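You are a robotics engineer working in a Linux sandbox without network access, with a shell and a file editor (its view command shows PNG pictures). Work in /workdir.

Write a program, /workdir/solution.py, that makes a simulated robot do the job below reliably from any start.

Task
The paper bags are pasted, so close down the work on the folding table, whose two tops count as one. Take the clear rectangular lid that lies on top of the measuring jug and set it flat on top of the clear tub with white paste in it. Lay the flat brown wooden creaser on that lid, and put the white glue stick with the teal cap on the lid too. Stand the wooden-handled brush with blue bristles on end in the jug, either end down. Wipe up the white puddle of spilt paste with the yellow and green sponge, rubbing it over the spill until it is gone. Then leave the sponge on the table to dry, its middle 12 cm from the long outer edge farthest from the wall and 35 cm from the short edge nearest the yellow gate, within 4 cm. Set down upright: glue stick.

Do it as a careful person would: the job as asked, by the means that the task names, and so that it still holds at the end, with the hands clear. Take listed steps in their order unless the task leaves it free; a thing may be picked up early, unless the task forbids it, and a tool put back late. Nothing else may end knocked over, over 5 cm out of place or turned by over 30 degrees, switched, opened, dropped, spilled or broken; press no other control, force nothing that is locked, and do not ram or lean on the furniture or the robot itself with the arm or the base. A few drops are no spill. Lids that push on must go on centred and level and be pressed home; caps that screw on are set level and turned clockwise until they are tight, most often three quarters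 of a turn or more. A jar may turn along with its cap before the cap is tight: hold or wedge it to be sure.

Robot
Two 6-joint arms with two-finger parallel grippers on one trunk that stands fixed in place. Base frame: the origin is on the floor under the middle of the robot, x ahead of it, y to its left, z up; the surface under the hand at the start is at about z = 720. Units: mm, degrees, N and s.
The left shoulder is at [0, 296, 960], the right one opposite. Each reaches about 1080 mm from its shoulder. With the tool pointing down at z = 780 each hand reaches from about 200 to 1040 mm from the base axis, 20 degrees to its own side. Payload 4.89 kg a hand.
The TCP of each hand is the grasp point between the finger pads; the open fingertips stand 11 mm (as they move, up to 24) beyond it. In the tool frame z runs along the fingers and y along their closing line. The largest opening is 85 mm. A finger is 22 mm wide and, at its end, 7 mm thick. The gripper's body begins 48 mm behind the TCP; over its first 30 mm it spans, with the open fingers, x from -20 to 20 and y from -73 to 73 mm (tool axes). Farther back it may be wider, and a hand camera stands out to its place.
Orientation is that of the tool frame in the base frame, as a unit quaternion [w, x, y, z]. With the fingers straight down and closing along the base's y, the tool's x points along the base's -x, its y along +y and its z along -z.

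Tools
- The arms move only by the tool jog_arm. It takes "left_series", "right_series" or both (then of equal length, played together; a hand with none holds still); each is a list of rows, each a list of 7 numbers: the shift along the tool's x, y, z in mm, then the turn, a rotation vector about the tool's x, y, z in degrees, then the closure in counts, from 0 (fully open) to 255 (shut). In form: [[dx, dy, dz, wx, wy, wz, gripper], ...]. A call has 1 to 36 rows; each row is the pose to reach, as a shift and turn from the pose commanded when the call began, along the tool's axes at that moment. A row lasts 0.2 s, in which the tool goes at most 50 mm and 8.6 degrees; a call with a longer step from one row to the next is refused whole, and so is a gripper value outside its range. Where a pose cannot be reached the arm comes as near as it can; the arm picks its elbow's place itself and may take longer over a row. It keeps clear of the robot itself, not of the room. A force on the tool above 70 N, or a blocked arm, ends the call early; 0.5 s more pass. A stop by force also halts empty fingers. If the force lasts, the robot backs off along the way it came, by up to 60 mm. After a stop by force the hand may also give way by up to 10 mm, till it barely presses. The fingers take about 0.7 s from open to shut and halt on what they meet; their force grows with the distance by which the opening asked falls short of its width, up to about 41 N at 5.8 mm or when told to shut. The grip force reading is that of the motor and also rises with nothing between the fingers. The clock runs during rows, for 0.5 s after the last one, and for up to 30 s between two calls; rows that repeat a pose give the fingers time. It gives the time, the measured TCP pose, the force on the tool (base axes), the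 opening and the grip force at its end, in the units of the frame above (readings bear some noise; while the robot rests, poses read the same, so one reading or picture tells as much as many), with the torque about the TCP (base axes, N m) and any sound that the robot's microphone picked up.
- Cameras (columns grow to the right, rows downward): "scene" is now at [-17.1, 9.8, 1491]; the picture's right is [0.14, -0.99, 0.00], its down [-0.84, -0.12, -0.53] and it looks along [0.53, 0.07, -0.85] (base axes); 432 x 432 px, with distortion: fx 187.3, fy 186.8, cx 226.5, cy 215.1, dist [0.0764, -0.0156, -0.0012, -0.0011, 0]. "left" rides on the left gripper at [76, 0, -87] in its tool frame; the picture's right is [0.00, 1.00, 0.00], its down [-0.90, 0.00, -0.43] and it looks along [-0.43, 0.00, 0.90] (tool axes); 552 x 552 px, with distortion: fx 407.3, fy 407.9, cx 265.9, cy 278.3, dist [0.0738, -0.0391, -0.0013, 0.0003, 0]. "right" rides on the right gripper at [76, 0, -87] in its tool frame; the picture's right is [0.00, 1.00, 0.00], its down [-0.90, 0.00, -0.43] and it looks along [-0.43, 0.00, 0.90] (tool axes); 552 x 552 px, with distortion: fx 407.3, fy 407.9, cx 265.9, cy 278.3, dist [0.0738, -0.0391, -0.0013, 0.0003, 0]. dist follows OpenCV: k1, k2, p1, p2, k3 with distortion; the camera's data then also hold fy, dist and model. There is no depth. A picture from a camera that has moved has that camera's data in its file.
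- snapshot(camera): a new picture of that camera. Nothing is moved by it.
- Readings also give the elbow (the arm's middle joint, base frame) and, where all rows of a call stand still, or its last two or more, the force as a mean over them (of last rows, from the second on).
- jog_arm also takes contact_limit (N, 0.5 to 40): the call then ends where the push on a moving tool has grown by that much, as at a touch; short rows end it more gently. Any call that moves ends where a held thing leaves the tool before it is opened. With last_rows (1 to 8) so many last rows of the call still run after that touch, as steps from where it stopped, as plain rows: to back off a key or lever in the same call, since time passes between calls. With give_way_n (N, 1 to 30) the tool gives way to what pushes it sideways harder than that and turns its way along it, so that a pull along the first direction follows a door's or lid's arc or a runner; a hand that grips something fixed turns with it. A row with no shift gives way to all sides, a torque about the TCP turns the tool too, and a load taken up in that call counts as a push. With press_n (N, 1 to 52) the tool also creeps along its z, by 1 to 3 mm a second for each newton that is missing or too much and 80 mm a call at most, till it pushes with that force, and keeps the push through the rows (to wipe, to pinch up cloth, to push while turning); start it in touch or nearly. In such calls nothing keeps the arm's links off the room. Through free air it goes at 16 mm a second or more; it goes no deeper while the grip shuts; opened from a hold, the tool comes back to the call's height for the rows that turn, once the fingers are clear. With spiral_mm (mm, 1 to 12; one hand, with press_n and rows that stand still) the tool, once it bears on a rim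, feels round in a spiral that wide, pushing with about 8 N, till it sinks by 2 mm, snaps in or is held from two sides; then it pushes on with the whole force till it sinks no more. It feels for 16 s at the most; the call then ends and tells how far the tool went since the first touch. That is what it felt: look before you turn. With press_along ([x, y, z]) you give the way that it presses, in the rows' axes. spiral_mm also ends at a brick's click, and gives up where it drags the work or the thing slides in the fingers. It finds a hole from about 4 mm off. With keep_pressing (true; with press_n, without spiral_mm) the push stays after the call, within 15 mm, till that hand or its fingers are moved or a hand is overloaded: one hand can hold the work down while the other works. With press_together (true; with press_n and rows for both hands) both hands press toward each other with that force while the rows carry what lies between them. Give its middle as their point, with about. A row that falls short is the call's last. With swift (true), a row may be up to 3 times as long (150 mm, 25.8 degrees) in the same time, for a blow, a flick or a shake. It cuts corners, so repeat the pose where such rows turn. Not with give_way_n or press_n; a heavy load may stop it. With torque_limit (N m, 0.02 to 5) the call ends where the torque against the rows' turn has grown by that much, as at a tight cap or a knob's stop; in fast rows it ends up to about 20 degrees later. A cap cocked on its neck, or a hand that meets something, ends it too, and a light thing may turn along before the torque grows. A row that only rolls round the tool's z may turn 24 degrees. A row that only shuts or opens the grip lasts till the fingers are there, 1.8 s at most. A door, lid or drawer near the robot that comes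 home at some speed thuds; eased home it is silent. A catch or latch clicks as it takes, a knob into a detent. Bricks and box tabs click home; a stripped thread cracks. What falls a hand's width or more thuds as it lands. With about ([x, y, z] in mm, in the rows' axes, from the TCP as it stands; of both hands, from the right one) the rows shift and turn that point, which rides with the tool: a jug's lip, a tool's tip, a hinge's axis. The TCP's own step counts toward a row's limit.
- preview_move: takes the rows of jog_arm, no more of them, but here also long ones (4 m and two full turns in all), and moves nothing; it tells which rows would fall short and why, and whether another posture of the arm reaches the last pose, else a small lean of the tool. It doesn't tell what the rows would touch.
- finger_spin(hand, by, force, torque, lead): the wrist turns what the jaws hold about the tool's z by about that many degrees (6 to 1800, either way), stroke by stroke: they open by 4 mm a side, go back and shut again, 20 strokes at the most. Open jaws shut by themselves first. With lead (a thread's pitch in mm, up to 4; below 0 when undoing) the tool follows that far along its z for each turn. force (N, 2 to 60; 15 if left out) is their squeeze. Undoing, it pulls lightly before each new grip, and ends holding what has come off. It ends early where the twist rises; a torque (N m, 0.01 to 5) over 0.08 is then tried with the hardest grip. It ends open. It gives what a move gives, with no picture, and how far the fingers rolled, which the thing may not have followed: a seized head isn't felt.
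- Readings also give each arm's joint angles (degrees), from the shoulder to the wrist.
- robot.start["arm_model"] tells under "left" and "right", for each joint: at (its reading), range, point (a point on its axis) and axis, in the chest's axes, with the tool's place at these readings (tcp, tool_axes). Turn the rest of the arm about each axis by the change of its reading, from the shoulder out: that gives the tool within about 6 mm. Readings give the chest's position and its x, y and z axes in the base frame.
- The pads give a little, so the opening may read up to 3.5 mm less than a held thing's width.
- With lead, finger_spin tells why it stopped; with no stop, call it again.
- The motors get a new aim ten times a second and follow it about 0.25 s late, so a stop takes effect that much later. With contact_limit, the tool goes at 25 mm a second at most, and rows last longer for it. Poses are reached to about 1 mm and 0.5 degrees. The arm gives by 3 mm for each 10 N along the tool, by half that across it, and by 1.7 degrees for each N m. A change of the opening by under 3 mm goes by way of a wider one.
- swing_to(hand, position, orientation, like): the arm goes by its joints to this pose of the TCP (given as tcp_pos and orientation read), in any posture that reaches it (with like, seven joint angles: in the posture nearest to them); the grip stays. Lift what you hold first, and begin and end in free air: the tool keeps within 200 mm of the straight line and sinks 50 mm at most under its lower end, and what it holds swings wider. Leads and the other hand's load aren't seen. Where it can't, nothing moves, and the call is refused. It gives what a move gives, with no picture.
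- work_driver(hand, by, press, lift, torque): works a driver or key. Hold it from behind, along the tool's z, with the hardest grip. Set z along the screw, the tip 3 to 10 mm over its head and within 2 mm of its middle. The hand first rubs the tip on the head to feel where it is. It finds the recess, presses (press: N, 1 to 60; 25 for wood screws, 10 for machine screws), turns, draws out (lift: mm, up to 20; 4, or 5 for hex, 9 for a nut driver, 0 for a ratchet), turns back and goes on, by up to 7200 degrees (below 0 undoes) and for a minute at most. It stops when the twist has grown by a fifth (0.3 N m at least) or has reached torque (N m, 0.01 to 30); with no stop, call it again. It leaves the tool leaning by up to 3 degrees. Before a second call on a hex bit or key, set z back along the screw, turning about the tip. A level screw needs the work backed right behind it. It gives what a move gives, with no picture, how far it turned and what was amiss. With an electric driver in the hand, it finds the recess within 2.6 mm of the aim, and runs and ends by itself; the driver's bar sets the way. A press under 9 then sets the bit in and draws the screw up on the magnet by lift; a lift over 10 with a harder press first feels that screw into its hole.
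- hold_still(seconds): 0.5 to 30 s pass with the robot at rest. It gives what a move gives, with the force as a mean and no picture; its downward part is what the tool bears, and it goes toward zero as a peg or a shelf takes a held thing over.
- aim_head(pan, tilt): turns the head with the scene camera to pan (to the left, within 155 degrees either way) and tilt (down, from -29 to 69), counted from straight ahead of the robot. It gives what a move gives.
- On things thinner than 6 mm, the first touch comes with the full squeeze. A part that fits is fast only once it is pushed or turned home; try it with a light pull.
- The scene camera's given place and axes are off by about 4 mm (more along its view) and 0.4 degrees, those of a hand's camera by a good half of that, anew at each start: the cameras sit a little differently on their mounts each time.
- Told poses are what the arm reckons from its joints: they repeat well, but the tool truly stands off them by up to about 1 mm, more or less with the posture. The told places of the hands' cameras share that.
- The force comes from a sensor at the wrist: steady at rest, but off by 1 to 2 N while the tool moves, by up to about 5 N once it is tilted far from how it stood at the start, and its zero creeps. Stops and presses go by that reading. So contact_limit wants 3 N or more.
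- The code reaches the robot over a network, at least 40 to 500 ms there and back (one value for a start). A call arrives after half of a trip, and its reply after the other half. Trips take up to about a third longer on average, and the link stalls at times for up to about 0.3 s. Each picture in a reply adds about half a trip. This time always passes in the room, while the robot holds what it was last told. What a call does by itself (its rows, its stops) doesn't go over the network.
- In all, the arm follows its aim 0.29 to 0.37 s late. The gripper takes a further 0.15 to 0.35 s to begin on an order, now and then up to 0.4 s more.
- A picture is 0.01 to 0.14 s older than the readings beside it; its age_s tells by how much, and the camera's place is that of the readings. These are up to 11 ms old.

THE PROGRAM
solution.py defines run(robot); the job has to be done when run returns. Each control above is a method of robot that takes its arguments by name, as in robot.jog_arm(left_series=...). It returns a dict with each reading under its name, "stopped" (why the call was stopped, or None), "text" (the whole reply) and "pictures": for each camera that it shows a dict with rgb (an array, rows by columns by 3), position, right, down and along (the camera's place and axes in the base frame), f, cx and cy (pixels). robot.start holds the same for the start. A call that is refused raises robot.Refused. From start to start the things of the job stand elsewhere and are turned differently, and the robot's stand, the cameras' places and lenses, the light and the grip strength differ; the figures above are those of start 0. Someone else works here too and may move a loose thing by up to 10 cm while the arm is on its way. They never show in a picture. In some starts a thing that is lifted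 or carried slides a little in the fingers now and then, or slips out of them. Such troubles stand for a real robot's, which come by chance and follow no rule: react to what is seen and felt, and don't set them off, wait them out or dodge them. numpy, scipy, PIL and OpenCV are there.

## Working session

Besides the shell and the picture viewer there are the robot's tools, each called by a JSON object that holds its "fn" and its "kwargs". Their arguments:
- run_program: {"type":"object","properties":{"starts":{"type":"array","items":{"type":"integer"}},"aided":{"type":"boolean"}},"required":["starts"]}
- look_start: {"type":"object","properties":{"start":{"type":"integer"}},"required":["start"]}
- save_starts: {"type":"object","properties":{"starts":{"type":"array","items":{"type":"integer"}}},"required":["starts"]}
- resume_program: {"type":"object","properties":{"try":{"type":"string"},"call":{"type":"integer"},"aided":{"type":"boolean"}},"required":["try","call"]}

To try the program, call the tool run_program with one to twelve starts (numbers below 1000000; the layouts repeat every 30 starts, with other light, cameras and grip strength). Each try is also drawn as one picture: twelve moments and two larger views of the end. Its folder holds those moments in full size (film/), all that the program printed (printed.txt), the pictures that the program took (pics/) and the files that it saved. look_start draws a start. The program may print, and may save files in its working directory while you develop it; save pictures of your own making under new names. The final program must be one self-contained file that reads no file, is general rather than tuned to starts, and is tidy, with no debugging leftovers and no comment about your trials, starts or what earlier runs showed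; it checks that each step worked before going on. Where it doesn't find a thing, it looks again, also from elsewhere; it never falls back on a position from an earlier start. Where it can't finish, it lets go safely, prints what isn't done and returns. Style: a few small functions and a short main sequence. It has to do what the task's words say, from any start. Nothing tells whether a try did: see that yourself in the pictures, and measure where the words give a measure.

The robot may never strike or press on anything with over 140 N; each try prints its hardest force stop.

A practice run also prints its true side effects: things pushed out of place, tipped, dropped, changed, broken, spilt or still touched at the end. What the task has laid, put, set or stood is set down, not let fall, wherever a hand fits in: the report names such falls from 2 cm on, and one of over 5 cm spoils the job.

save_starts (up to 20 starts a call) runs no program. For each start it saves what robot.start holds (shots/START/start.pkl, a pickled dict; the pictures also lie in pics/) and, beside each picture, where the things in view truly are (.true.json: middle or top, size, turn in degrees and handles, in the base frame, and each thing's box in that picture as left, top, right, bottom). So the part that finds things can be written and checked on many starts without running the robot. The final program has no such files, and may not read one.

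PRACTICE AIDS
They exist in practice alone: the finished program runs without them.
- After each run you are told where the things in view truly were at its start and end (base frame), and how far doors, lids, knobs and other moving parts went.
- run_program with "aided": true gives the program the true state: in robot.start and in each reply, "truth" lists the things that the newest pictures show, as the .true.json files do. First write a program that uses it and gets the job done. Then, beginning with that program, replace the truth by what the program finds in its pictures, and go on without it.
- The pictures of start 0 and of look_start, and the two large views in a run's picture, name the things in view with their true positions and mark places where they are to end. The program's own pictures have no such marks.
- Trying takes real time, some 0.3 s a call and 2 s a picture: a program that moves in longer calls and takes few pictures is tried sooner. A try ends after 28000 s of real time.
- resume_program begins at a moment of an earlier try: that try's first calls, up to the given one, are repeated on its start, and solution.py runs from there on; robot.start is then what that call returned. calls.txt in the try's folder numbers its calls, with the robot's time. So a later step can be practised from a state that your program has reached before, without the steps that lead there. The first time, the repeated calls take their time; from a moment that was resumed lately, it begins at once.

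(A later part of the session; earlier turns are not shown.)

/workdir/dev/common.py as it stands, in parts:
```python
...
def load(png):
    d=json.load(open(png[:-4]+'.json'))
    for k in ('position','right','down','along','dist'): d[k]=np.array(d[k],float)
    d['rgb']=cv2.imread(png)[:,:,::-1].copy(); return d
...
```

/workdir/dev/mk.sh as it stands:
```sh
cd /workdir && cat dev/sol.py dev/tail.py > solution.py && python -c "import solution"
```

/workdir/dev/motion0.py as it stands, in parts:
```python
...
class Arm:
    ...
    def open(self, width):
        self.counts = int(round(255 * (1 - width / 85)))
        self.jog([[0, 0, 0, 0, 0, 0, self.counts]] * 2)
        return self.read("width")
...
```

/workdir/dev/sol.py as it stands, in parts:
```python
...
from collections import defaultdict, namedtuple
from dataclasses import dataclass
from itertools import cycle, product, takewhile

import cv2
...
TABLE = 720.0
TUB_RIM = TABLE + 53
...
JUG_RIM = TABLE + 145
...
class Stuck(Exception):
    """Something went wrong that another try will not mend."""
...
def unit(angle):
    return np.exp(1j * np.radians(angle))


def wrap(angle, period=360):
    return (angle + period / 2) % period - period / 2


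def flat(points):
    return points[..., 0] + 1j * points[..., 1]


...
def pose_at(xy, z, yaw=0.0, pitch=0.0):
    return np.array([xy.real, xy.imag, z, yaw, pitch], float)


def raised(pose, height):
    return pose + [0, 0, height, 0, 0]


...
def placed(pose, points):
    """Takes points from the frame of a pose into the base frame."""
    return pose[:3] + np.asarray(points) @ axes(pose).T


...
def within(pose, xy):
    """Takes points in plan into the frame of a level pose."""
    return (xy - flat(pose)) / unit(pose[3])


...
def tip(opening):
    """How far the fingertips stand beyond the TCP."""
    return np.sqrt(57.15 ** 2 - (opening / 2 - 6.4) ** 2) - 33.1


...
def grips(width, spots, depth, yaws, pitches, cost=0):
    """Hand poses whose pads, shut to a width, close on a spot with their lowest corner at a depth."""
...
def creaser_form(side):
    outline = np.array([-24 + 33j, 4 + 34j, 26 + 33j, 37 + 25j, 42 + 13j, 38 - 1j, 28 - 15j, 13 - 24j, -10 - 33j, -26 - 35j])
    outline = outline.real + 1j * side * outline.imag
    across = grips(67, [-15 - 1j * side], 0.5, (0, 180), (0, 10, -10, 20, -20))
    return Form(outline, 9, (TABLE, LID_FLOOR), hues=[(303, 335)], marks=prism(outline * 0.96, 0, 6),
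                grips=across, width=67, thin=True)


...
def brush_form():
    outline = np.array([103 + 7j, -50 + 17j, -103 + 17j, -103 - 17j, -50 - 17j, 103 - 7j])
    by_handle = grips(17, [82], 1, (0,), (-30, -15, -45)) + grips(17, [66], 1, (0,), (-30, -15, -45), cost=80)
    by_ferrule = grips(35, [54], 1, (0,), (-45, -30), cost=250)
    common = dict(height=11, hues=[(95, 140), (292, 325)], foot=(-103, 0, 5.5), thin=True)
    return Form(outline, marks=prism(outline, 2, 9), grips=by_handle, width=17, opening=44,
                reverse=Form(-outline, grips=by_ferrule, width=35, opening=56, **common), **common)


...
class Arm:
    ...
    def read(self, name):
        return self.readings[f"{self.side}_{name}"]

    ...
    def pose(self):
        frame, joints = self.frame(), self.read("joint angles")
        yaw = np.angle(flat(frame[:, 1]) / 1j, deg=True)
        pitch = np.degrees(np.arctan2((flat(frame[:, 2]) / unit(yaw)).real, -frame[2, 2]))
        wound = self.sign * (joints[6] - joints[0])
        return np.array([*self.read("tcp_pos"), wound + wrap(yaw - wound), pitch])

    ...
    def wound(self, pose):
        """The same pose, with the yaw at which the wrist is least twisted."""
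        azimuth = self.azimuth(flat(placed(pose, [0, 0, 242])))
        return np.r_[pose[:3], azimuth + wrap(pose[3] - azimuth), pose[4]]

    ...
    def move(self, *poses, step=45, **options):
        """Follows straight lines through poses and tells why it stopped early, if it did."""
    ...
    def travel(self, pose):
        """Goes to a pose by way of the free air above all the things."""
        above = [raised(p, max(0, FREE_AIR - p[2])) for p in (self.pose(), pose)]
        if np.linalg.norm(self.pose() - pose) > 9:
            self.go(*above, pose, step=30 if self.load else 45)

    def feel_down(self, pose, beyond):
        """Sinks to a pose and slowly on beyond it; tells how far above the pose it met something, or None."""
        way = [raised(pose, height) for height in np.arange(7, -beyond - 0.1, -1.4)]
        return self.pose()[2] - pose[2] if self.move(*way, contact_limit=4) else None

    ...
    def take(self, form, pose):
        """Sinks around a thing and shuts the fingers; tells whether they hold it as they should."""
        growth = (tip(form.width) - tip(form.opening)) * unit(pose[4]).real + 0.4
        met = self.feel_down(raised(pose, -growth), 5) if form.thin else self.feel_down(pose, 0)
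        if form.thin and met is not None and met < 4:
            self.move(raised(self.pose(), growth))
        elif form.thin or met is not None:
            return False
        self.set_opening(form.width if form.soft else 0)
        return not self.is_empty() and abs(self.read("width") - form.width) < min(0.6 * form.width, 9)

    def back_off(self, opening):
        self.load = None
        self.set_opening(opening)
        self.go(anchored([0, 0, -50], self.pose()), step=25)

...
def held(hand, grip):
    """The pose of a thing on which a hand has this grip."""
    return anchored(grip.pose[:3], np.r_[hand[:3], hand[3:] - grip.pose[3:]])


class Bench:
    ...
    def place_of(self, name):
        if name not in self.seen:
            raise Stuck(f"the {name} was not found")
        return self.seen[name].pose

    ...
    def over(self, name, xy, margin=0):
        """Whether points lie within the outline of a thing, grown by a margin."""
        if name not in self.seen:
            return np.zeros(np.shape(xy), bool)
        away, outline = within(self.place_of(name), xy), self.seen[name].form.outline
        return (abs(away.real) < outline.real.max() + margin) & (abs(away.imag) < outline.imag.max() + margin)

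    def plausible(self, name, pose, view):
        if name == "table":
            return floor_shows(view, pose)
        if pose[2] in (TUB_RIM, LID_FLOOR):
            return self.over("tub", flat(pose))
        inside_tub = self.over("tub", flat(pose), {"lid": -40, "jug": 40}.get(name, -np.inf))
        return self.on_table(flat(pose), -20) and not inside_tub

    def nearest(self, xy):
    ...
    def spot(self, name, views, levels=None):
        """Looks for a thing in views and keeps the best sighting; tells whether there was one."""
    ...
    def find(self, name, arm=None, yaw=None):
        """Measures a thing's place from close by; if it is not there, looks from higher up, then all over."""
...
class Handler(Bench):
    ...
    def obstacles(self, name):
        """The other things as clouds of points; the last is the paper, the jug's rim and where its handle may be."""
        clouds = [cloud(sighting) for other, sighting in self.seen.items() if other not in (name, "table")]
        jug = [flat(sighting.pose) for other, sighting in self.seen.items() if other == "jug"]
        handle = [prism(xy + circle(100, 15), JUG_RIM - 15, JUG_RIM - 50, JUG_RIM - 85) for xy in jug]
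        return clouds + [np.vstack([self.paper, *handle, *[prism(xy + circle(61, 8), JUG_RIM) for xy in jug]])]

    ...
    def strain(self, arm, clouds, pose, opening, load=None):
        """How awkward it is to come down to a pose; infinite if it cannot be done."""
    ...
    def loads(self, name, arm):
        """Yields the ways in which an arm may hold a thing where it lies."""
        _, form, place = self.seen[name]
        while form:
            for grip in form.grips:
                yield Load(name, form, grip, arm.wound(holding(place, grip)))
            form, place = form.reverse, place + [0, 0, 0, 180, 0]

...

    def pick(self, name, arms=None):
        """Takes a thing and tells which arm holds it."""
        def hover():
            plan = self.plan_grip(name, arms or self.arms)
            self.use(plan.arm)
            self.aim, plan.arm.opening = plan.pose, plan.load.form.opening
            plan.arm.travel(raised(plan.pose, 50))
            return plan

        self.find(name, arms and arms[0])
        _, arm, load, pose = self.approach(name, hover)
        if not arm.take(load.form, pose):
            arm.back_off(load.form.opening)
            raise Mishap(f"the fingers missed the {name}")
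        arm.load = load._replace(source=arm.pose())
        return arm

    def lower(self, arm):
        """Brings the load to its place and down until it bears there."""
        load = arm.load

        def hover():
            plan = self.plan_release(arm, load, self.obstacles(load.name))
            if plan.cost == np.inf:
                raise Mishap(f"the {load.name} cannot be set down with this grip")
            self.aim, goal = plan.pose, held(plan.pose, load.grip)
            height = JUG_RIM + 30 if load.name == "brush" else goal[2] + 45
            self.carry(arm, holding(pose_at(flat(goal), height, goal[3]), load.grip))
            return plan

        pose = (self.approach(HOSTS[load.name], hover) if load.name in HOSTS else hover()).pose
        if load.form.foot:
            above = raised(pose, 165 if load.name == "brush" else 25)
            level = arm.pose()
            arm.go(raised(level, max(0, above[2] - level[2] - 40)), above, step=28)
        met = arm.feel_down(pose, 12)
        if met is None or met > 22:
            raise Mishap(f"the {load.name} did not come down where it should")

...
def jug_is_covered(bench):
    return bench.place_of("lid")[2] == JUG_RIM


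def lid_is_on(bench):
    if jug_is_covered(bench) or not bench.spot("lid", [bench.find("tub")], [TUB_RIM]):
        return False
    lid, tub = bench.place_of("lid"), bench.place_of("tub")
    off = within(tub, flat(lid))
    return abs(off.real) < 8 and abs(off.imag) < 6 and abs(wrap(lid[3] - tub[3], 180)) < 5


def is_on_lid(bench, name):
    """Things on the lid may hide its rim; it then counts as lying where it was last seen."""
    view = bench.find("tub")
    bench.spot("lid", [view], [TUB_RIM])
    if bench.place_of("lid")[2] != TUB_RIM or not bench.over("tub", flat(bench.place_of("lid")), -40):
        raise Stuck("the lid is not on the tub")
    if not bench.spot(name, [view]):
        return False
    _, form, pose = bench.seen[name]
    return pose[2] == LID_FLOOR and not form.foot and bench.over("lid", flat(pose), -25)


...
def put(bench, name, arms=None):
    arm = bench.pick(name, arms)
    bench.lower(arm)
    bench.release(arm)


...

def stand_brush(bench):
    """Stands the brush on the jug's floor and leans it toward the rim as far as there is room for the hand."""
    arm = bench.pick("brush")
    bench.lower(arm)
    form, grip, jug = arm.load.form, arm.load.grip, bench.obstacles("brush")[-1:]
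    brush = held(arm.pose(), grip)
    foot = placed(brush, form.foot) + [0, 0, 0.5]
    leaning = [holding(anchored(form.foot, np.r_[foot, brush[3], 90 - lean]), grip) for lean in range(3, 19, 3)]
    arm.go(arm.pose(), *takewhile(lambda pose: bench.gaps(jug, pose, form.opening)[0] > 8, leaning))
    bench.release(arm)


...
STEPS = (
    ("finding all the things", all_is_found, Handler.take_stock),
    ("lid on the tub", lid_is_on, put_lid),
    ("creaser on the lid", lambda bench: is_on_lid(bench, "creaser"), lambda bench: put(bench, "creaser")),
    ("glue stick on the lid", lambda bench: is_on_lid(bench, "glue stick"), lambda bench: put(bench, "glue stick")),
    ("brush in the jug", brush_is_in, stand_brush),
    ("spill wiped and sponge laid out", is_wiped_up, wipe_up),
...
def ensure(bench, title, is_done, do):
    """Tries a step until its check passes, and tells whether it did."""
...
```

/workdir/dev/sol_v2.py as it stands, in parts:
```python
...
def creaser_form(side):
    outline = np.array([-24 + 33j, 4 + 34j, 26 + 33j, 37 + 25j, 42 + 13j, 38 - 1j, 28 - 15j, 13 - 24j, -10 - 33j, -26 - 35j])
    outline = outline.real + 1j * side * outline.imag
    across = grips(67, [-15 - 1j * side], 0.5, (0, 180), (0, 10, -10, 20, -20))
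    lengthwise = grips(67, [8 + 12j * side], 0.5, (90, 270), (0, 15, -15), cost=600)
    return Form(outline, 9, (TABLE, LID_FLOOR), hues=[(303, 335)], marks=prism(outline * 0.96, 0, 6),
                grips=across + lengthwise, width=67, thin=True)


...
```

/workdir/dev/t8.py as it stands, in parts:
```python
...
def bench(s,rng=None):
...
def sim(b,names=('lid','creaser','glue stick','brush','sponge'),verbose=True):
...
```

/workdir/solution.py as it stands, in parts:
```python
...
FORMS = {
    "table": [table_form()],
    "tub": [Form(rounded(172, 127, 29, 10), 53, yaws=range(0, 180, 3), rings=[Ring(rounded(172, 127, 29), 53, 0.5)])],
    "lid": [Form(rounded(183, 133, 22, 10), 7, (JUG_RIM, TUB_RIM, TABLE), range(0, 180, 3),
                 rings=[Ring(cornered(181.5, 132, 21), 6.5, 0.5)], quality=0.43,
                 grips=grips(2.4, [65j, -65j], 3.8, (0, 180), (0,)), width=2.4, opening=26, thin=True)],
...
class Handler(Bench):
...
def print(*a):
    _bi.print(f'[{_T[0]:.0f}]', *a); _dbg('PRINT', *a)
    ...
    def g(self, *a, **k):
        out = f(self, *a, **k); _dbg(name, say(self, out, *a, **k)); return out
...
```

```bash
cd /workdir && cp dev/sol.py dev/sol_v4.py && python - <<'E'
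p='dev/sol.py'; s=open(p).read()
def rep(a,b):
    global s
    assert s.count(a)==1,(s.count(a),a); s=s.replace(a,b)
rep('''    across = grips(67, [-15 - 1j * side], 0.5, (0, 180), (0, 10, -10, 20, -20))
''','''    across = grips(67, [-15 - 1j * side], 0.5, (0, 180), (0, 10, -10, 20, -20))
    lengthwise = grips(67, [9 + 12j * side], 0.5, (90, 270), (0, 10, -10), cost=400)
''')
rep("grips=across, width=67","grips=across + lengthwise, width=67")
rep('''    common = dict(height=11, hues=[(95, 140), (292, 325)], foot=(-103, 0, 5.5), thin=True)''',
    '''    common = dict(height=11, levels=(TABLE, JUG_RIM), hues=[(95, 140), (292, 325)], foot=(-103, 0, 5.5), thin=True)''')
rep('''        met = self.feel_down(raised(pose, -growth), 5) if form.thin else self.feel_down(pose, 0)
        if form.thin and met is not None and met < 4:
            self.move(raised(self.pose(), growth))
        elif form.thin or met is not None:
            return False
''','''        met = self.feel_down(raised(pose, -growth), 5) if form.thin else self.feel_down(pose, 0)
        if met is not None:
            if met > 4 or not form.thin:
                return False
            self.move(raised(self.pose(), growth))
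''')
rep('''            return self.over("tub", flat(pose))
''','''            return self.over("tub", flat(pose))
        if (name, pose[2]) == ("brush", JUG_RIM):
            return self.over("jug", flat(pose))
''')
rep('''            height = JUG_RIM + 30 if load.name == "brush" else goal[2] + 45
''','''            height = JUG_RIM + 30 if load.form.foot else goal[2] + 45
''')
rep('''            above = raised(pose, 165 if load.name == "brush" else 25)
            level = arm.pose()
''','''            level, above = arm.pose(), raised(pose, JUG_RIM + 24 - placed(held(pose, load.grip), load.form.foot)[2])
''')
rep('''def lid_is_on(bench):
    if jug_is_covered(bench) or not bench.spot("lid", [bench.find("tub")], [TUB_RIM]):
        return False
    lid, tub = bench.place_of("lid"), bench.place_of("tub")
    off = within(tub, flat(lid))
    return abs(off.real) < 8 and abs(off.imag) < 6 and abs(wrap(lid[3] - tub[3], 180)) < 5
''','''def lid_misfit(bench):
    """How far the lid lies off the tub, in multiples of what is allowed when it is set on."""
    lid, tub = bench.place_of("lid"), bench.place_of("tub")
    off, skew = within(tub, flat(lid)), wrap(lid[3] - tub[3], 180)
    return max(abs(off.real) / 8, abs(off.imag) / 6, abs(skew) / 5) if lid[2] == TUB_RIM else np.inf


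def lid_is_on(bench):
    return not jug_is_covered(bench) and bench.spot("lid", [bench.find("tub")], [TUB_RIM]) and lid_misfit(bench) < 1
''')
rep('''    if bench.place_of("lid")[2] != TUB_RIM or not bench.over("tub", flat(bench.place_of("lid")), -40):
        raise Stuck("the lid is not on the tub")
    if not bench.spot(name, [view]):
''','''    if lid_misfit(bench) > 2.5 or not bench.spot(name, [view]):
''')
rep('''def stand_brush(bench):''','''def put_on_lid(bench, name):
    if lid_misfit(bench) > 2.5 and not ensure(bench, *STEPS[1]):
        raise Stuck("the lid is not on the tub")
    put(bench, name)


def stand_brush(bench):''')
rep('''    ("creaser on the lid", lambda bench: is_on_lid(bench, "creaser"), lambda bench: put(bench, "creaser")),
    ("glue stick on the lid", lambda bench: is_on_lid(bench, "glue stick"), lambda bench: put(bench, "glue stick")),
''','''    ("creaser on the lid", partial(is_on_lid, name="creaser"), partial(put_on_lid, name="creaser")),
    ("glue stick on the lid", partial(is_on_lid, name="glue stick"), partial(put_on_lid, name="glue stick")),
''')
rep("from dataclasses import dataclass\n","from dataclasses import dataclass\nfrom functools import partial\n")
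open(p,'w').write(s)
E
sed -n 185,195p runs/017_start16/debug.txt | cut -c1-200; cat dev/mkfault.py dev/fault.py
```

```text
[291] feel_down None
[293]     #111 l 2 rows  -> [901.3, 154.5, 747.9, 115.9, -44.9] F [-0.9, -1.0, 0.1] w 25.0 43.7  
[300]     #112 l 30 rows  -> [692.6, 77.3, 897.7, -53.8, -45.2] F [0.8, 1.2, -0.6] w 25.0 43.3  
[303]     #113 l 8 rows  -> [777.9, 16.6, 898.1, -97.8, -44.8] F [0.7, 0.7, -0.5] w 25.0 44.2  
[303]   PIC 37 #114 put/lower/approach
[303] still_there lid True [(1.23, 2.3), (0.92, 9.5)]
[307]     #115 l 14 rows  -> [852.6, 53.9, 883.9, -98.1, 45.0] F [-0.8, -1.2, -0.5] w 25.0 44.3  
[312]     #116 l 15 rows {'contact_limit': 4} -> [853.1, 53.6, 847.8, -97.7, 44.9] F [-0.1, -0.9, -0.8] w 25.0 43.7  
[312] feel_down None
[312] PRINT Trying again: the glue stick did not come down where it should
[318]     #117 l 26 rows  -> [877.5, 127.3, 912.5, 53.6, -19.1] F [0.1, -0.2, 0.1] w 25.0 43.9  
import sys; sys.path.insert(0,'/workdir/dev')
from common import *
plan={tuple(round(v,1) for v in start(L%30)['left_tcp_pos'][:2]):f for L,f in eval(sys.argv[1]).items()}
open('/workdir/solution.py','w').write(''.join(open(f'/workdir/dev/{n}.py').read() for n in ('sol','tail','fault'))+f'_PLAN = {plan!r}\n')

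# ---- practice only: let a carried thing fall, to try the recovery ----
_FAULT = {}
_carry = Handler.carry
def _drop(arm):
    keep = arm.opening
    arm.set_opening(min(85, arm.read('width') + 22)); arm.set_opening(keep); _dbg('INJECTED DROP', _r(arm.pose()))
    _FAULT.clear(); arm.move(arm.pose())
def _carry2(self, arm, pose):
    if _FAULT.get('name') == arm.load.name:
        here, clouds, f = arm.pose(), self.obstacles(arm.load.name), _FAULT['at']
        if f > 1.5 and f < 2.5:
            _carry(self, arm, pose); _drop(arm)
        elif f <= 1:
            way = np.linspace(here, pose, 14)
            for height in np.arange(max(here[2] + 20, pose[2]), FREE_AIR + 150, 15):
                way[:, 2] = height
                if all(self.gaps(clouds, p, arm.load.form.width, arm.load).min() > 15 for p in way): break
            arm.go(raised(here, 4), raised(here, 15), way[0], way[0] + f * (way[-1] - way[0]), step=28); _drop(arm)
    _carry(self, arm, pose)
Handler.carry = _carry2
_run2 = run
def run(robot):
    t = robot.start['left_tcp_pos']
    for (x, y), (name, at) in _PLAN.items():
        if abs(x - t[0]) < 1.5 and abs(y - t[1]) < 1.5: _FAULT.update(name=name, at=at); print('fault', name, at)
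    _run2(robot)
```

```bash
cd /workdir && sh dev/mk.sh && cat >> solution.py <<'E'
for _f in FORMS['creaser']: _f.grips = [g for g in _f.grips if g.cost >= 400]
E
python -c "import solution; print(len(solution.FORMS['creaser'][0].grips))"
```

```text
6
```

{"fn": "run_program", "kwargs": {"starts": [32,31,34,36]}}

```text
start 32: the program ran to its end; ended at 323 s after 116 calls; force stops 0; side effects: none; picture: runs/018_start32/film.png
truly, at the start (base frame, mm): tub lid middle [660.0, -298.0, 868.0], turned 8.0 degrees; paste tub middle [750.0, 9.0, 747.0], turned 88.0 degrees; wooden creaser middle [714.0, 167.0, 724.0], turned 129.0 degrees; glue stick middle [839.0, 253.0, 768.0], turned -165.0 degrees; paste brush middle [458.0, -41.0, 726.0], turned -94.0 degrees; measuring jug middle [674.0, -296.0, 792.0], turned 8.0 degrees; sponge middle [587.0, 64.0, 736.0]; folding table top [861.0, 150.0, 720.0], turned -90.0 degrees
truly, at the end (base frame, mm): tub lid middle [748.0, 11.0, 777.0], turned 88.0 degrees; paste tub middle [750.0, 9.0, 747.0], turned 88.0 degrees; wooden creaser middle [745.0, 40.0, 781.0], turned 58.0 degrees; glue stick middle [748.0, -26.0, 825.0], turned -107.0 degrees; paste brush middle [700.0, -299.0, 825.0], turned 179.0 degrees; measuring jug middle [674.0, -296.0, 792.0], turned 8.0 degrees; sponge middle [553.0, -95.0, 736.0]; folding table top [861.0, 150.0, 720.0], turned -90.0 degrees

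start 31: the program ran to its end; ended at 383 s after 140 calls; force stops 0; side effects: none; picture: runs/018_start31/film.png
truly, at the start (base frame, mm): tub lid middle [549.0, -307.0, 868.0], turned -95.0 degrees; paste tub middle [740.0, 144.0, 747.0], turned 83.0 degrees; wooden creaser middle [677.0, 383.0, 724.0], turned 93.0 degrees; glue stick middle [876.0, 407.0, 768.0], turned -14.0 degrees; paste brush middle [528.0, -64.0, 726.0], turned -142.0 degrees; measuring jug middle [548.0, -322.0, 792.0], turned -95.0 degrees; sponge middle [507.0, 139.0, 736.0]; folding table top [811.0, 200.0, 720.0], turned -90.0 degrees
truly, at the end (base frame, mm): tub lid middle [741.0, 145.0, 777.0], turned -96.0 degrees; paste tub middle [740.0, 144.0, 747.0], turned 83.0 degrees; wooden creaser middle [736.0, 117.0, 781.0], turned 51.0 degrees; glue stick middle [771.0, 196.0, 825.0], turned 39.0 degrees; paste brush middle [583.0, -306.0, 822.0], turned -179.0 degrees; measuring jug middle [547.0, -322.0, 792.0], turned -95.0 degrees; sponge middle [502.0, -52.0, 736.0]; folding table top [811.0, 200.0, 720.0], turned -90.0 degrees
[135] Trying again: the creaser slipped out of the fingers
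[240] Trying again: the brush slipped out of the fingers

start 34: the program ran to its end; ended at 351 s after 147 calls; force stops 0; side effects: none; picture: runs/018_start34/film.png
truly, at the start (base frame, mm): tub lid middle [666.0, -245.0, 868.0], turned -101.0 degrees; paste tub middle [738.0, 96.0, 747.0], turned -106.0 degrees; wooden creaser middle [619.0, 519.0, 724.0], turned -177.0 degrees; glue stick middle [775.0, 404.0, 768.0], turned 103.0 degrees; paste brush middle [442.0, -189.0, 726.0], turned 82.0 degrees; measuring jug middle [663.0, -259.0, 792.0], turned -101.0 degrees; sponge middle [582.0, 120.0, 736.0]; folding table top [811.0, 200.0, 720.0], turned -90.0 degrees
truly, at the end (base frame, mm): tub lid middle [738.0, 96.0, 777.0], turned -106.0 degrees; paste tub middle [738.0, 96.0, 747.0], turned -106.0 degrees; wooden creaser middle [730.0, 70.0, 781.0], turned -139.0 degrees; glue stick middle [729.0, 156.0, 825.0], turned 147.0 degrees; paste brush middle [700.0, -242.0, 822.0], turned -175.0 degrees; measuring jug middle [663.0, -259.0, 792.0], turned -101.0 degrees; sponge middle [505.0, -53.0, 736.0]; folding table top [811.0, 200.0, 720.0], turned -90.0 degrees
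[217] Trying again: the fingers missed the brush

start 36: the program ran to its end; ended at 434 s after 197 calls; force stops 0; side effects: none; picture: runs/018_start36/film.png
truly, at the start (base frame, mm): tub lid middle [673.0, -374.0, 868.0], turned 150.0 degrees; paste tub middle [706.0, -125.0, 747.0], turned 101.0 degrees; wooden creaser middle [620.0, 100.0, 724.0], turned -88.0 degrees; glue stick middle [771.0, 328.0, 768.0], turned -31.0 degrees; paste brush middle [521.0, -106.0, 726.0], turned 47.0 degrees; measuring jug middle [660.0, -367.0, 792.0], turned 150.0 degrees; sponge middle [490.0, 99.0, 736.0]; folding table top [861.0, 150.0, 720.0], turned -90.0 degrees
truly, at the end (base frame, mm): tub lid middle [704.0, -126.0, 777.0], turned 100.0 degrees; paste tub middle [706.0, -125.0, 747.0], turned 101.0 degrees; wooden creaser middle [709.0, 58.0, 724.0], turned -53.0 degrees; glue stick middle [699.0, -92.0, 825.0], turned -81.0 degrees; paste brush middle [709.0, -384.0, 822.0], turned 163.0 degrees; measuring jug middle [660.0, -367.0, 792.0], turned 150.0 degrees; sponge middle [549.0, -98.0, 736.0]; folding table top [861.0, 150.0, 720.0], turned -90.0 degrees
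[103] Trying again: the creaser slipped out of the fingers
[125] Trying again: the creaser slipped out of the fingers
[147] Trying again: the creaser slipped out of the fingers
[170] Trying again: the creaser slipped out of the fingers
[192] Trying again: the creaser slipped out of the fingers
[215] Trying again: the creaser slipped out of the fingers
[237] Trying again: the creaser slipped out of the fingers
[260] Trying again: the creaser slipped out of the fingers
[268] Not done: creaser on the lid (it did not work in several tries)
```

```bash
cd /workdir && for s in 32 31 34 36; do echo == $s; grep -A12 "plan_grip creaser" runs/018_start$s/debug.txt | cut -c1-190 | head -30; done; grep -A16 "plan_grip brush" runs/018_start31/debug.txt | cut -c1-220
```

```text
== 32
[112] plan_grip creaser left cost 1731 [699.3, 164.1, 737.7, 74.0, 0.0] gaps [ 25.  20.  inf  68. 140.  48. 133.] w67
[118]     #43 l 19 rows  -> [698.6, 163.5, 787.8, 74.3, -0.1] F [-0.3, -0.2, 1.1] w 85.3 0.0  
[118]   PIC 16 #44 put/pick/approach
[118] still_there creaser True [(6.01, 3.4)]
[123]     #45 l 11 rows {'contact_limit': 4} -> [699.7, 164.2, 730.7, 73.7, -0.1] F [-0.5, 0.1, 1.0] w 85.3 0.2 stopped in row 11 (left hand): the force on the tool changed by as much as was
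[123] feel_down -0.6
[124]     #46 l 2 rows  -> [699.6, 164.3, 736.6, 73.7, -0.1] F [-0.4, -0.4, 0.1] w 85.3 0.0  
[127]     #47 l 2 rows  -> [699.9, 164.2, 737.5, 73.7, -0.0] F [-0.5, -0.2, 2.9] w 66.7 36.6  
[132]     #48 l 19 rows  -> [737.9, 48.4, 838.7, -1.8, 0.3] F [-0.6, -0.2, 0.5] w 65.1 31.2  
[132]   PIC 17 #49 put/lower/approach
[132] still_there lid True [(1.98, 0.7), (1.96, 9.2)]
[136]     #50 l 15 rows {'contact_limit': 4} -> [738.5, 48.5, 796.8, -1.8, 0.1] F [-0.4, -0.3, 1.2] w 65.1 32.2 stopped in row 8 (left hand): the force on the tool changed by as much as was 
[136] feel_down 2.6
== 31
[119] plan_grip creaser left cost 1688 [660.1, 386.7, 737.7, 38.0, 0.0] gaps [ 74.  66.  inf 126.  inf 142.  46.] w67
[124]     #43 l 12 rows  -> [660.3, 386.7, 787.4, 37.7, 0.1] F [0.1, 0.3, -0.2] w 85.0 0.1  
[124]   PIC 16 #44 put/pick/approach
[124] still_there creaser True [(3.28, 0.6)]
[129]     #45 l 11 rows {'contact_limit': 4} -> [660.7, 386.7, 730.8, 38.1, -0.1] F [-0.1, 0.7, 0.9] w 85.0 0.0 stopped in row 10 (left hand): the force on the tool changed by as much as was
[129] feel_down -0.5
[130]     #46 l 2 rows  -> [660.7, 386.5, 737.3, 38.1, -0.3] F [0.1, 0.3, -0.7] w 85.0 0.1  
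[133]     #47 l 2 rows  -> [660.7, 386.6, 738.1, 38.1, 0.0] F [0.0, 0.4, 2.4] w 66.7 26.3  
[135]     #48 l 16 rows  -> [660.4, 387.3, 756.7, 38.1, -0.0] F [-0.3, 0.5, -0.4] w 15.6 0.2 stopped in row 4 (left hand): the held thing left the tool; the commanded pose is now the measure
[135] PRINT Trying again: the creaser slipped out of the fingers
[137]     #49 l 2 rows  -> [660.4, 387.0, 756.5, 38.1, -0.1] F [-0.1, 0.2, -0.3] w 85.0 0.0  
[139]     #50 l 3 rows  -> [659.9, 386.7, 806.4, 38.1, -0.1] F [-0.1, 0.8, -0.5] w 85.0 0.1  
[143]     #51 l 13 rows  -> [793.3, 133.4, 978.9, -11.5, -12.7] F [0.2, 0.9, 0.1] w 85.0 0.0  
--
[147] plan_grip creaser left cost 1691 [655.8, 391.1, 737.7, 44.0, 0.0] gaps [ 72.  65.  inf 113.  inf 154.  50.] w67
[152]     #55 l 12 rows  -> [655.1, 390.2, 788.1, 44.2, -0.2] F [0.3, 0.3, 0.1] w 85.0 0.1  
[152]   PIC 19 #56 put/pick/approach
[152] still_there creaser True [(3.48, 0.7)]
[158]     #57 l 11 rows {'contact_limit': 4} -> [656.1, 391.3, 730.7, 44.2, -0.3] F [0.1, 0.1, 1.4] w 85.0 0.1 stopped in row 11 (left hand): the force on the tool changed by as much as was 
[158] feel_down -0.6
[159]     #58 l 2 rows  -> [656.1, 391.4, 736.9, 44.2, -0.2] F [0.4, 0.8, -0.7] w 85.0 0.0  
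[162]     #59 l 2 rows  -> [656.0, 391.2, 737.7, 44.2, -0.3] F [0.0, 0.4, 0.1] w 67.5 26.8  
[167]     #60 l 18 rows  -> [726.9, 128.3, 838.1, -6.7, 0.1] F [0.4, 0.5, -0.1] w 66.3 22.9  
[167]   PIC 20 #61 put/lower/approach
[167] still_there lid True [(1.82, 1.2)]
[171]     #62 l 15 rows {'contact_limit': 4} -> [726.3, 127.7, 796.5, -6.7, -0.1] F [-0.2, 0.2, 1.0] w 66.3 22.8 stopped in row 8 (left hand): the force on the tool changed by as much as was
[171] feel_down 2.3
== 34
[134] plan_grip creaser left cost 1715 [615.0, 501.7, 737.7, -52.0, 0.0] gaps [ inf 119.  inf  inf  inf  inf  17.] w67
[139]     #60 l 18 rows  -> [614.6, 501.6, 787.8, -51.7, -0.3] F [-0.6, 0.1, 0.5] w 85.2 0.1  
[139]   PIC 23 #61 put/pick/approach
[139] still_there creaser True [(4.24, 1.8)]
[144]     #62 l 11 rows {'contact_limit': 4} -> [615.4, 501.9, 731.0, -52.2, 0.1] F [-0.4, 1.1, 0.9] w 85.2 0.0 stopped in row 10 (left hand): the force on the tool changed by as much as was
[144] feel_down -0.3
[145]     #63 l 2 rows  -> [615.4, 501.8, 736.8, -52.2, 0.1] F [-0.8, -0.1, -0.6] w 85.2 0.1  
[147]     #64 l 2 rows  -> [615.4, 501.8, 737.3, -52.2, 0.1] F [-0.3, -0.1, -0.5] w 67.6 27.6  
[153]     #65 l 25 rows  -> [738.9, 57.0, 838.9, -16.1, 0.1] F [0.3, -0.5, 0.0] w 67.6 27.7  
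[153]   PIC 24 #66 put/lower/approach
[153] still_there lid True [(1.98, 2.2), (1.67, 5.7)]
[157]     #67 l 15 rows {'contact_limit': 4} -> [738.7, 57.7, 793.8, -16.1, 0.1] F [0.3, -0.3, 1.8] w 67.6 27.6 stopped in row 10 (left hand): the force on the tool changed by as much as was
[157] feel_down -0.4
== 36
[90] plan_grip creaser right cost 1727 [636.0, 96.3, 737.7, 36.0, 0.0] gaps [ 56.  51.  inf 184.  72.  48. 185.] w67
[94]     #42 r 9 rows  -> [636.0, 95.7, 787.3, 35.9, -0.1] F [0.5, 0.5, -0.3] w 85.2 0.0  
[94]   PIC 16 #43 put/pick/approach
[94] still_there creaser True [(3.38, 0.5)]
[98]     #44 r 11 rows {'contact_limit': 4} -> [635.8, 96.7, 731.2, 35.9, -0.1] F [0.1, 0.5, 0.2] w 85.2 0.6 stopped in row 10 (right hand): the force on the tool changed by as much as was a
[98] feel_down -0.1
[99]     #45 r 2 rows  -> [635.1, 96.7, 737.3, 35.9, -0.1] F [0.3, 0.8, -1.2] w 85.2 0.0  
[101]     #46 r 2 rows  -> [635.3, 96.7, 738.4, 35.9, 0.1] F [0.1, 0.3, 1.8] w 66.8 33.5  
[103]     #47 r 18 rows  -> [636.1, 96.1, 754.9, 35.9, 0.1] F [1.7, -0.3, 1.3] w 19.6 2.2 stopped in row 4 (right hand): the held thing left the tool; the commanded pose is now the measured 
[103] PRINT Trying again: the creaser slipped out of the fingers
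[104]     #48 r 2 rows  -> [635.3, 96.1, 752.5, 36.0, 0.3] F [-0.2, 1.0, -0.9] w 85.2 0.0  
[106]     #49 r 4 rows  -> [634.9, 96.6, 802.8, 36.0, 0.3] F [0.0, -0.2, -0.9] w 85.2 0.0  
[109]     #50 r 12 rows  -> [758.6, -113.4, 977.5, 13.5, -13.3] F [0.4, 0.6, -0.7] w 85.2 0.1  
--
[112] plan_grip creaser right cost 1728 [643.7, 92.7, 737.7, 40.0, 0.0] gaps [ 50.  49.  inf 187.  72.  45. 171.] w67
[116]     #54 r 9 rows  -> [643.2, 92.2, 787.4, 39.8, -0.3] F [0.7, 0.7, 0.0] w 85.2 0.1  
[116]   PIC 19 #55 put/pick/approach
[116] still_there creaser True [(3.23, 0.4)]
[120]     #56 r 11 rows {'contact_limit': 4} -> [644.5, 92.3, 731.5, 40.2, 0.1] F [0.6, 0.5, 0.1] w 85.2 0.2 stopped in row 11 (right hand): the force on the tool changed by as much as was a
[120] feel_down 0.2
[121]     #57 r 2 rows  -> [644.4, 92.2, 737.3, 40.1, 0.1] F [0.9, 0.4, -0.8] w 85.2 0.0  
[123]     #58 r 2 rows  -> [644.5, 92.3, 738.3, 40.1, 0.1] F [0.2, 0.1, 2.1] w 67.2 32.8  
[125]     #59 r 16 rows  -> [645.2, 91.7, 754.8, 40.0, -0.1] F [1.2, 0.0, -1.4] w 19.2 2.2 stopped in row 4 (right hand): the held thing left the tool; the commanded pose is now the measured
[125] PRINT Trying again: the creaser slipped out of the fingers
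[127]     #60 r 2 rows  -> [644.1, 91.7, 755.7, 40.1, -0.1] F [0.2, 0.5, 0.0] w 85.2 0.1  
[128]     #61 r 4 rows  -> [644.2, 91.6, 805.7, 40.1, -0.1] F [0.0, -0.1, -0.5] w 85.2 0.1  
[132]     #62 r 12 rows  -> [757.8, -113.2, 977.7, 13.5, -12.9] F [0.1, 0.1, -0.7] w 85.2 0.0  
--
[135] plan_grip creaser right cost 1729 [649.1, 88.1, 737.7, 44.0, 0.0] gaps [ 46.  45.  inf 193.  72.  45. 160.] w67
[138]     #66 r 9 rows  -> [650.0, 87.5, 788.0, 44.0, 0.2] F [0.1, 1.5, -0.7] w 85.2 0.0  
[224] plan_grip brush right cost 942 [597.5, -9.6, 747.3, 38.0, -30.0] gaps [ 41.  30. 117.  66. 110.  50.  93.] w17
[228]     #86 r 9 rows  -> [596.7, -10.2, 797.0, 38.0, -30.3] F [0.9, 0.7, -0.1] w 44.5 0.1  
[228]   PIC 29 #87 stand_brush/pick/approach
[228] still_there brush True [(3.48, 1.8)]
[234]     #88 r 10 rows {'contact_limit': 4} -> [598.0, -9.1, 744.3, 37.9, -30.2] F [0.0, 0.2, 0.5] w 44.5 0.2 stopped in row 10 (right hand): the force on the tool changed by as much as was asked; the commanded pose now
[234] feel_down -0.7
[235]     #89 r 2 rows  -> [597.8, -9.1, 746.3, 38.0, -30.3] F [0.0, 0.3, -0.3] w 44.5 0.1  
[237]     #90 r 2 rows  -> [597.9, -9.0, 746.3, 38.0, -30.3] F [0.2, 0.8, 0.5] w 17.6 26.5  
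[240]     #91 r 22 rows  -> [597.9, -10.2, 888.3, 37.9, -30.0] F [0.1, 0.8, 0.4] w 0.0 21.8 stopped in row 9 (right hand): the held thing left the tool; the commanded pose is now the measured one 
[240] PRINT Trying again: the brush slipped out of the fingers
[242]     #92 r 2 rows  -> [597.8, -9.9, 888.1, 38.0, -30.0] F [-0.2, 0.9, 0.4] w 44.5 0.0  
[244]     #93 r 3 rows  -> [617.5, 5.3, 931.4, 38.0, -30.0] F [-0.1, 0.3, -0.1] w 44.5 0.0  
[247]     #94 r 11 rows  -> [602.2, -308.8, 1052.0, -2.5, -13.2] F [0.2, 0.6, -0.1] w 85.0 0.0  
[247]   PIC 30 #95 find/close_up/look
[247] spot jug form0 score 2.33 [547.6, -306.2, 720.0, 0.3, 0.0]
[251]     #96 r 9 rows  -> [577.8, -41.6, 1059.3, 24.1, -13.1] F [-0.8, 0.4, 0.2] w 85.0 0.0  
[251]   PIC 31 #97 find/close_up/look
--
[251] plan_grip brush right cost 943 [599.6, -8.5, 747.3, 38.0, -30.0] gaps [ 39.  28. 117.  64. 108.  51.  94.] w17
[255]     #98 r 9 rows  -> [599.9, -8.4, 797.3, 38.0, -29.8] F [0.1, 1.5, -0.1] w 44.1 0.1  
[255]   PIC 32 #99 stand_brush/pick/approach
[255] still_there brush True [(3.71, 1.2)]
[260]     #100 r 11 rows {'contact_limit': 4} -> [599.8, -8.7, 744.4, 38.0, -30.0] F [-0.1, 0.3, 0.7] w 44.1 0.1 stopped in row 10 (right hand): the force on the tool changed by as much as was asked; the commanded pose n
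[260] feel_down -0.6
[262]     #101 r 2 rows  -> [599.8, -8.6, 746.4, 38.0, -30.2] F [-0.1, 1.1, -0.4] w 44.1 0.2  
[264]     #102 r 2 rows  -> [599.8, -8.6, 746.5, 38.0, -30.2] F [-0.2, 1.2, -0.2] w 17.6 27.2  
[269]     #103 r 21 rows  -> [640.2, -305.8, 922.2, 0.6, -29.8] F [0.3, 2.1, 0.2] w 17.6 27.1  
[269]   PIC 33 #104 stand_brush/lower/approach
[269] still_there jug True [(2.16, 0.8)]
[275]     #105 r 18 rows  -> [526.1, -305.7, 1080.7, 0.3, 60.1] F [0.1, -2.6, -3.4] w 17.6 27.1  
[284]     #106 r 18 rows {'contact_limit': 4} -> [525.3, -306.7, 915.8, 0.3, 60.3] F [-0.7, -3.3, -1.7] w 17.6 27.3 stopped in row 11 (right hand): the force on the tool changed by as much as was asked; the commanded pos
[284] feel_down 0.8
[286]     #107 r 8 rows  -> [586.3, -306.1, 914.7, 0.4, 41.6] F [0.6, -1.8, 2.7] w 17.6 26.9  
[289]     #108 r 2 rows  -> [586.2, -305.9, 914.7, 0.3, 41.6] F [-0.5, -1.8, -1.2] w 43.7 0.0  
[291]     #109 r 4 rows  -> [553.6, -306.3, 950.1, 0.3, 41.6] F [-0.1, -1.9, -2.8] w 43.7 0.1  
```

```bash
cd /workdir && python - <<'E'
p='dev/sol.py'; s=open(p).read()
def rep(a,b):
    global s
    assert s.count(a)==1,(s.count(a),a); s=s.replace(a,b)
rep('''    lengthwise = grips(67, [9 + 12j * side], 0.5, (90, 270), (0, 10, -10), cost=400)
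''','')
rep("grips=across + lengthwise, width=67","grips=across, width=67")
rep('''    def pick(self, name, arms=None):''','''    def way_out(self, name):
        """The shift that makes room for a hand around a flat thing on the table; 0 if none is needed."""
        (_, form, place), clouds = self.seen[name], self.obstacles(name)
        if not form.thin or place[2] != TABLE:
            return 0

        def cost(shift):
            return 12 * abs(shift) + min(self.strain(arm, clouds, load.source + pose_at(shift, 0), load.form.opening, load)
                                         for arm in self.arms for load in self.loads(name, arm))

        shifts = np.outer((30, 60), unit(np.arange(0, 360, 30))).ravel()
        return min([0, *(s for s in shifts if self.spill is None or abs(flat(place) + s - self.spill) > 110)], key=cost)

    def slide(self, name, shift):
        """Draws a flat thing along the table under the shut fingertips."""
        (_, form, place), clouds, arm = self.seen[name], self.obstacles(name), self.arm
        on_top = [arm.wound(pose_at(flat(place), TABLE + form.height + tip(0), yaw)) for yaw in range(0, 360, 30)]
        pose, arm.opening = min(on_top, key=lambda p: self.strain(arm, clouds, p, 0)), 0
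        arm.travel(raised(pose, 25))
        if arm.feel_down(pose, 10) is not None:
            arm.move(arm.pose() + pose_at(shift, 0), step=6, press_n=5)
        arm.back_off(0)

    def pick(self, name, arms=None):''')
rep('''        self.find(name, arms and arms[0])
''','''        self.find(name, arms and arms[0])
        if shift := self.way_out(name):
            self.slide(name, shift)
            self.find(name)
''')
open(p,'w').write(s)
E
sh dev/mk.sh; python --version; cd dev; cat > t30.py <<'E'
from t8 import *
for s in range(30):
    b=bench(s); out=[]; t0=time.time()
    for n in ('lid','creaser','glue stick','brush'):
        w=b.way_out(n); out.append(f'{n}:{np.round(w)}')
        if w: b.seen[n]=b.seen[n]._replace(pose=b.seen[n].pose+pose_at(w,0))
        r=sim(b,(n,))
        if w: out.append(r[0])
    print(s,out,round(time.time()-t0,1))
E
python t30.py
```

```text
Python 3.13.15
0 ['lid:0', 'creaser:0', 'glue stick:0', 'brush:0'] 5.3
1 ['lid:0', 'creaser:0', 'glue stick:0', 'brush:0'] 4.8
2 ['lid:0', 'creaser:30j', 'cre l c1392 y-15>-32 p0 w67 g17/99>10 s99>99', 'glue stick:0', 'brush:0'] 4.6
3 ['lid:0', 'creaser:0', 'glue stick:0', 'brush:0'] 2.9
4 ['lid:0', 'creaser:0', 'glue stick:0', 'brush:0'] 4.1
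5 ['lid:0', 'creaser:0', 'glue stick:0', 'brush:0'] 3.3
6 ['lid:0', 'creaser:0', 'glue stick:0', 'brush:0'] 3.7
7 ['lid:0', 'creaser:0', 'glue stick:0', 'brush:0'] 4.4
8 ['lid:0', 'creaser:0', 'glue stick:0', 'brush:0'] 3.4
9 ['lid:0', 'creaser:0', 'glue stick:0', 'brush:0'] 3.8
10 ['lid:0', 'creaser:0', 'glue stick:0', 'brush:0'] 3.2
11 ['lid:0', 'creaser:0', 'glue stick:0', 'brush:0'] 3.3
12 ['lid:0', 'creaser:0', 'glue stick:0', 'brush:0'] 3.2
13 ['lid:0', 'creaser:0', 'glue stick:0', 'brush:0'] 3.0
14 ['lid:0', 'creaser:0', 'glue stick:0', 'brush:0'] 3.1
15 ['lid:0', 'creaser:0', 'glue stick:0', 'brush:0'] 3.4
16 ['lid:0', 'creaser:0', 'glue stick:0', 'brush:0'] 2.7
17 ['lid:0', 'creaser:0', 'glue stick:0', 'brush:0'] 3.0
18 ['lid:0', 'creaser:0', 'glue stick:0', 'brush:0'] 3.4
19 ['lid:0', 'creaser:0', 'glue stick:0', 'brush:0'] 2.8
20 ['lid:0', 'creaser:0', 'glue stick:0', 'brush:0'] 2.7
21 ['lid:0', 'creaser:0', 'glue stick:0', 'brush:0'] 2.8
22 ['lid:0', 'creaser:0', 'glue stick:0', 'brush:0'] 2.9
23 ['lid:0', 'creaser:0', 'glue stick:0', 'brush:0'] 3.7
24 ['lid:0', 'creaser:0', 'glue stick:0', 'brush:0'] 3.9
25 ['lid:0', 'creaser:0', 'glue stick:0', 'brush:0'] 3.4
26 ['lid:0', 'creaser:0', 'glue stick:0', 'brush:0'] 3.5
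27 ['lid:0', 'creaser:0', 'glue stick:0', 'brush:0'] 3.2
28 ['lid:0', 'creaser:0', 'glue stick:0', 'brush:0'] 2.8
29 ['lid:0', 'creaser:0', 'glue stick:0', 'brush:0'] 2.4
```

```bash
cd /workdir && sh dev/mk.sh && grep -n "way_out\|def slide" solution.py && ls runs | tail -3
```

```text
840:    def way_out(self, name):
853:    def slide(self, name, shift):
873:        if shift := self.way_out(name):
018_start32
018_start34
018_start36
```

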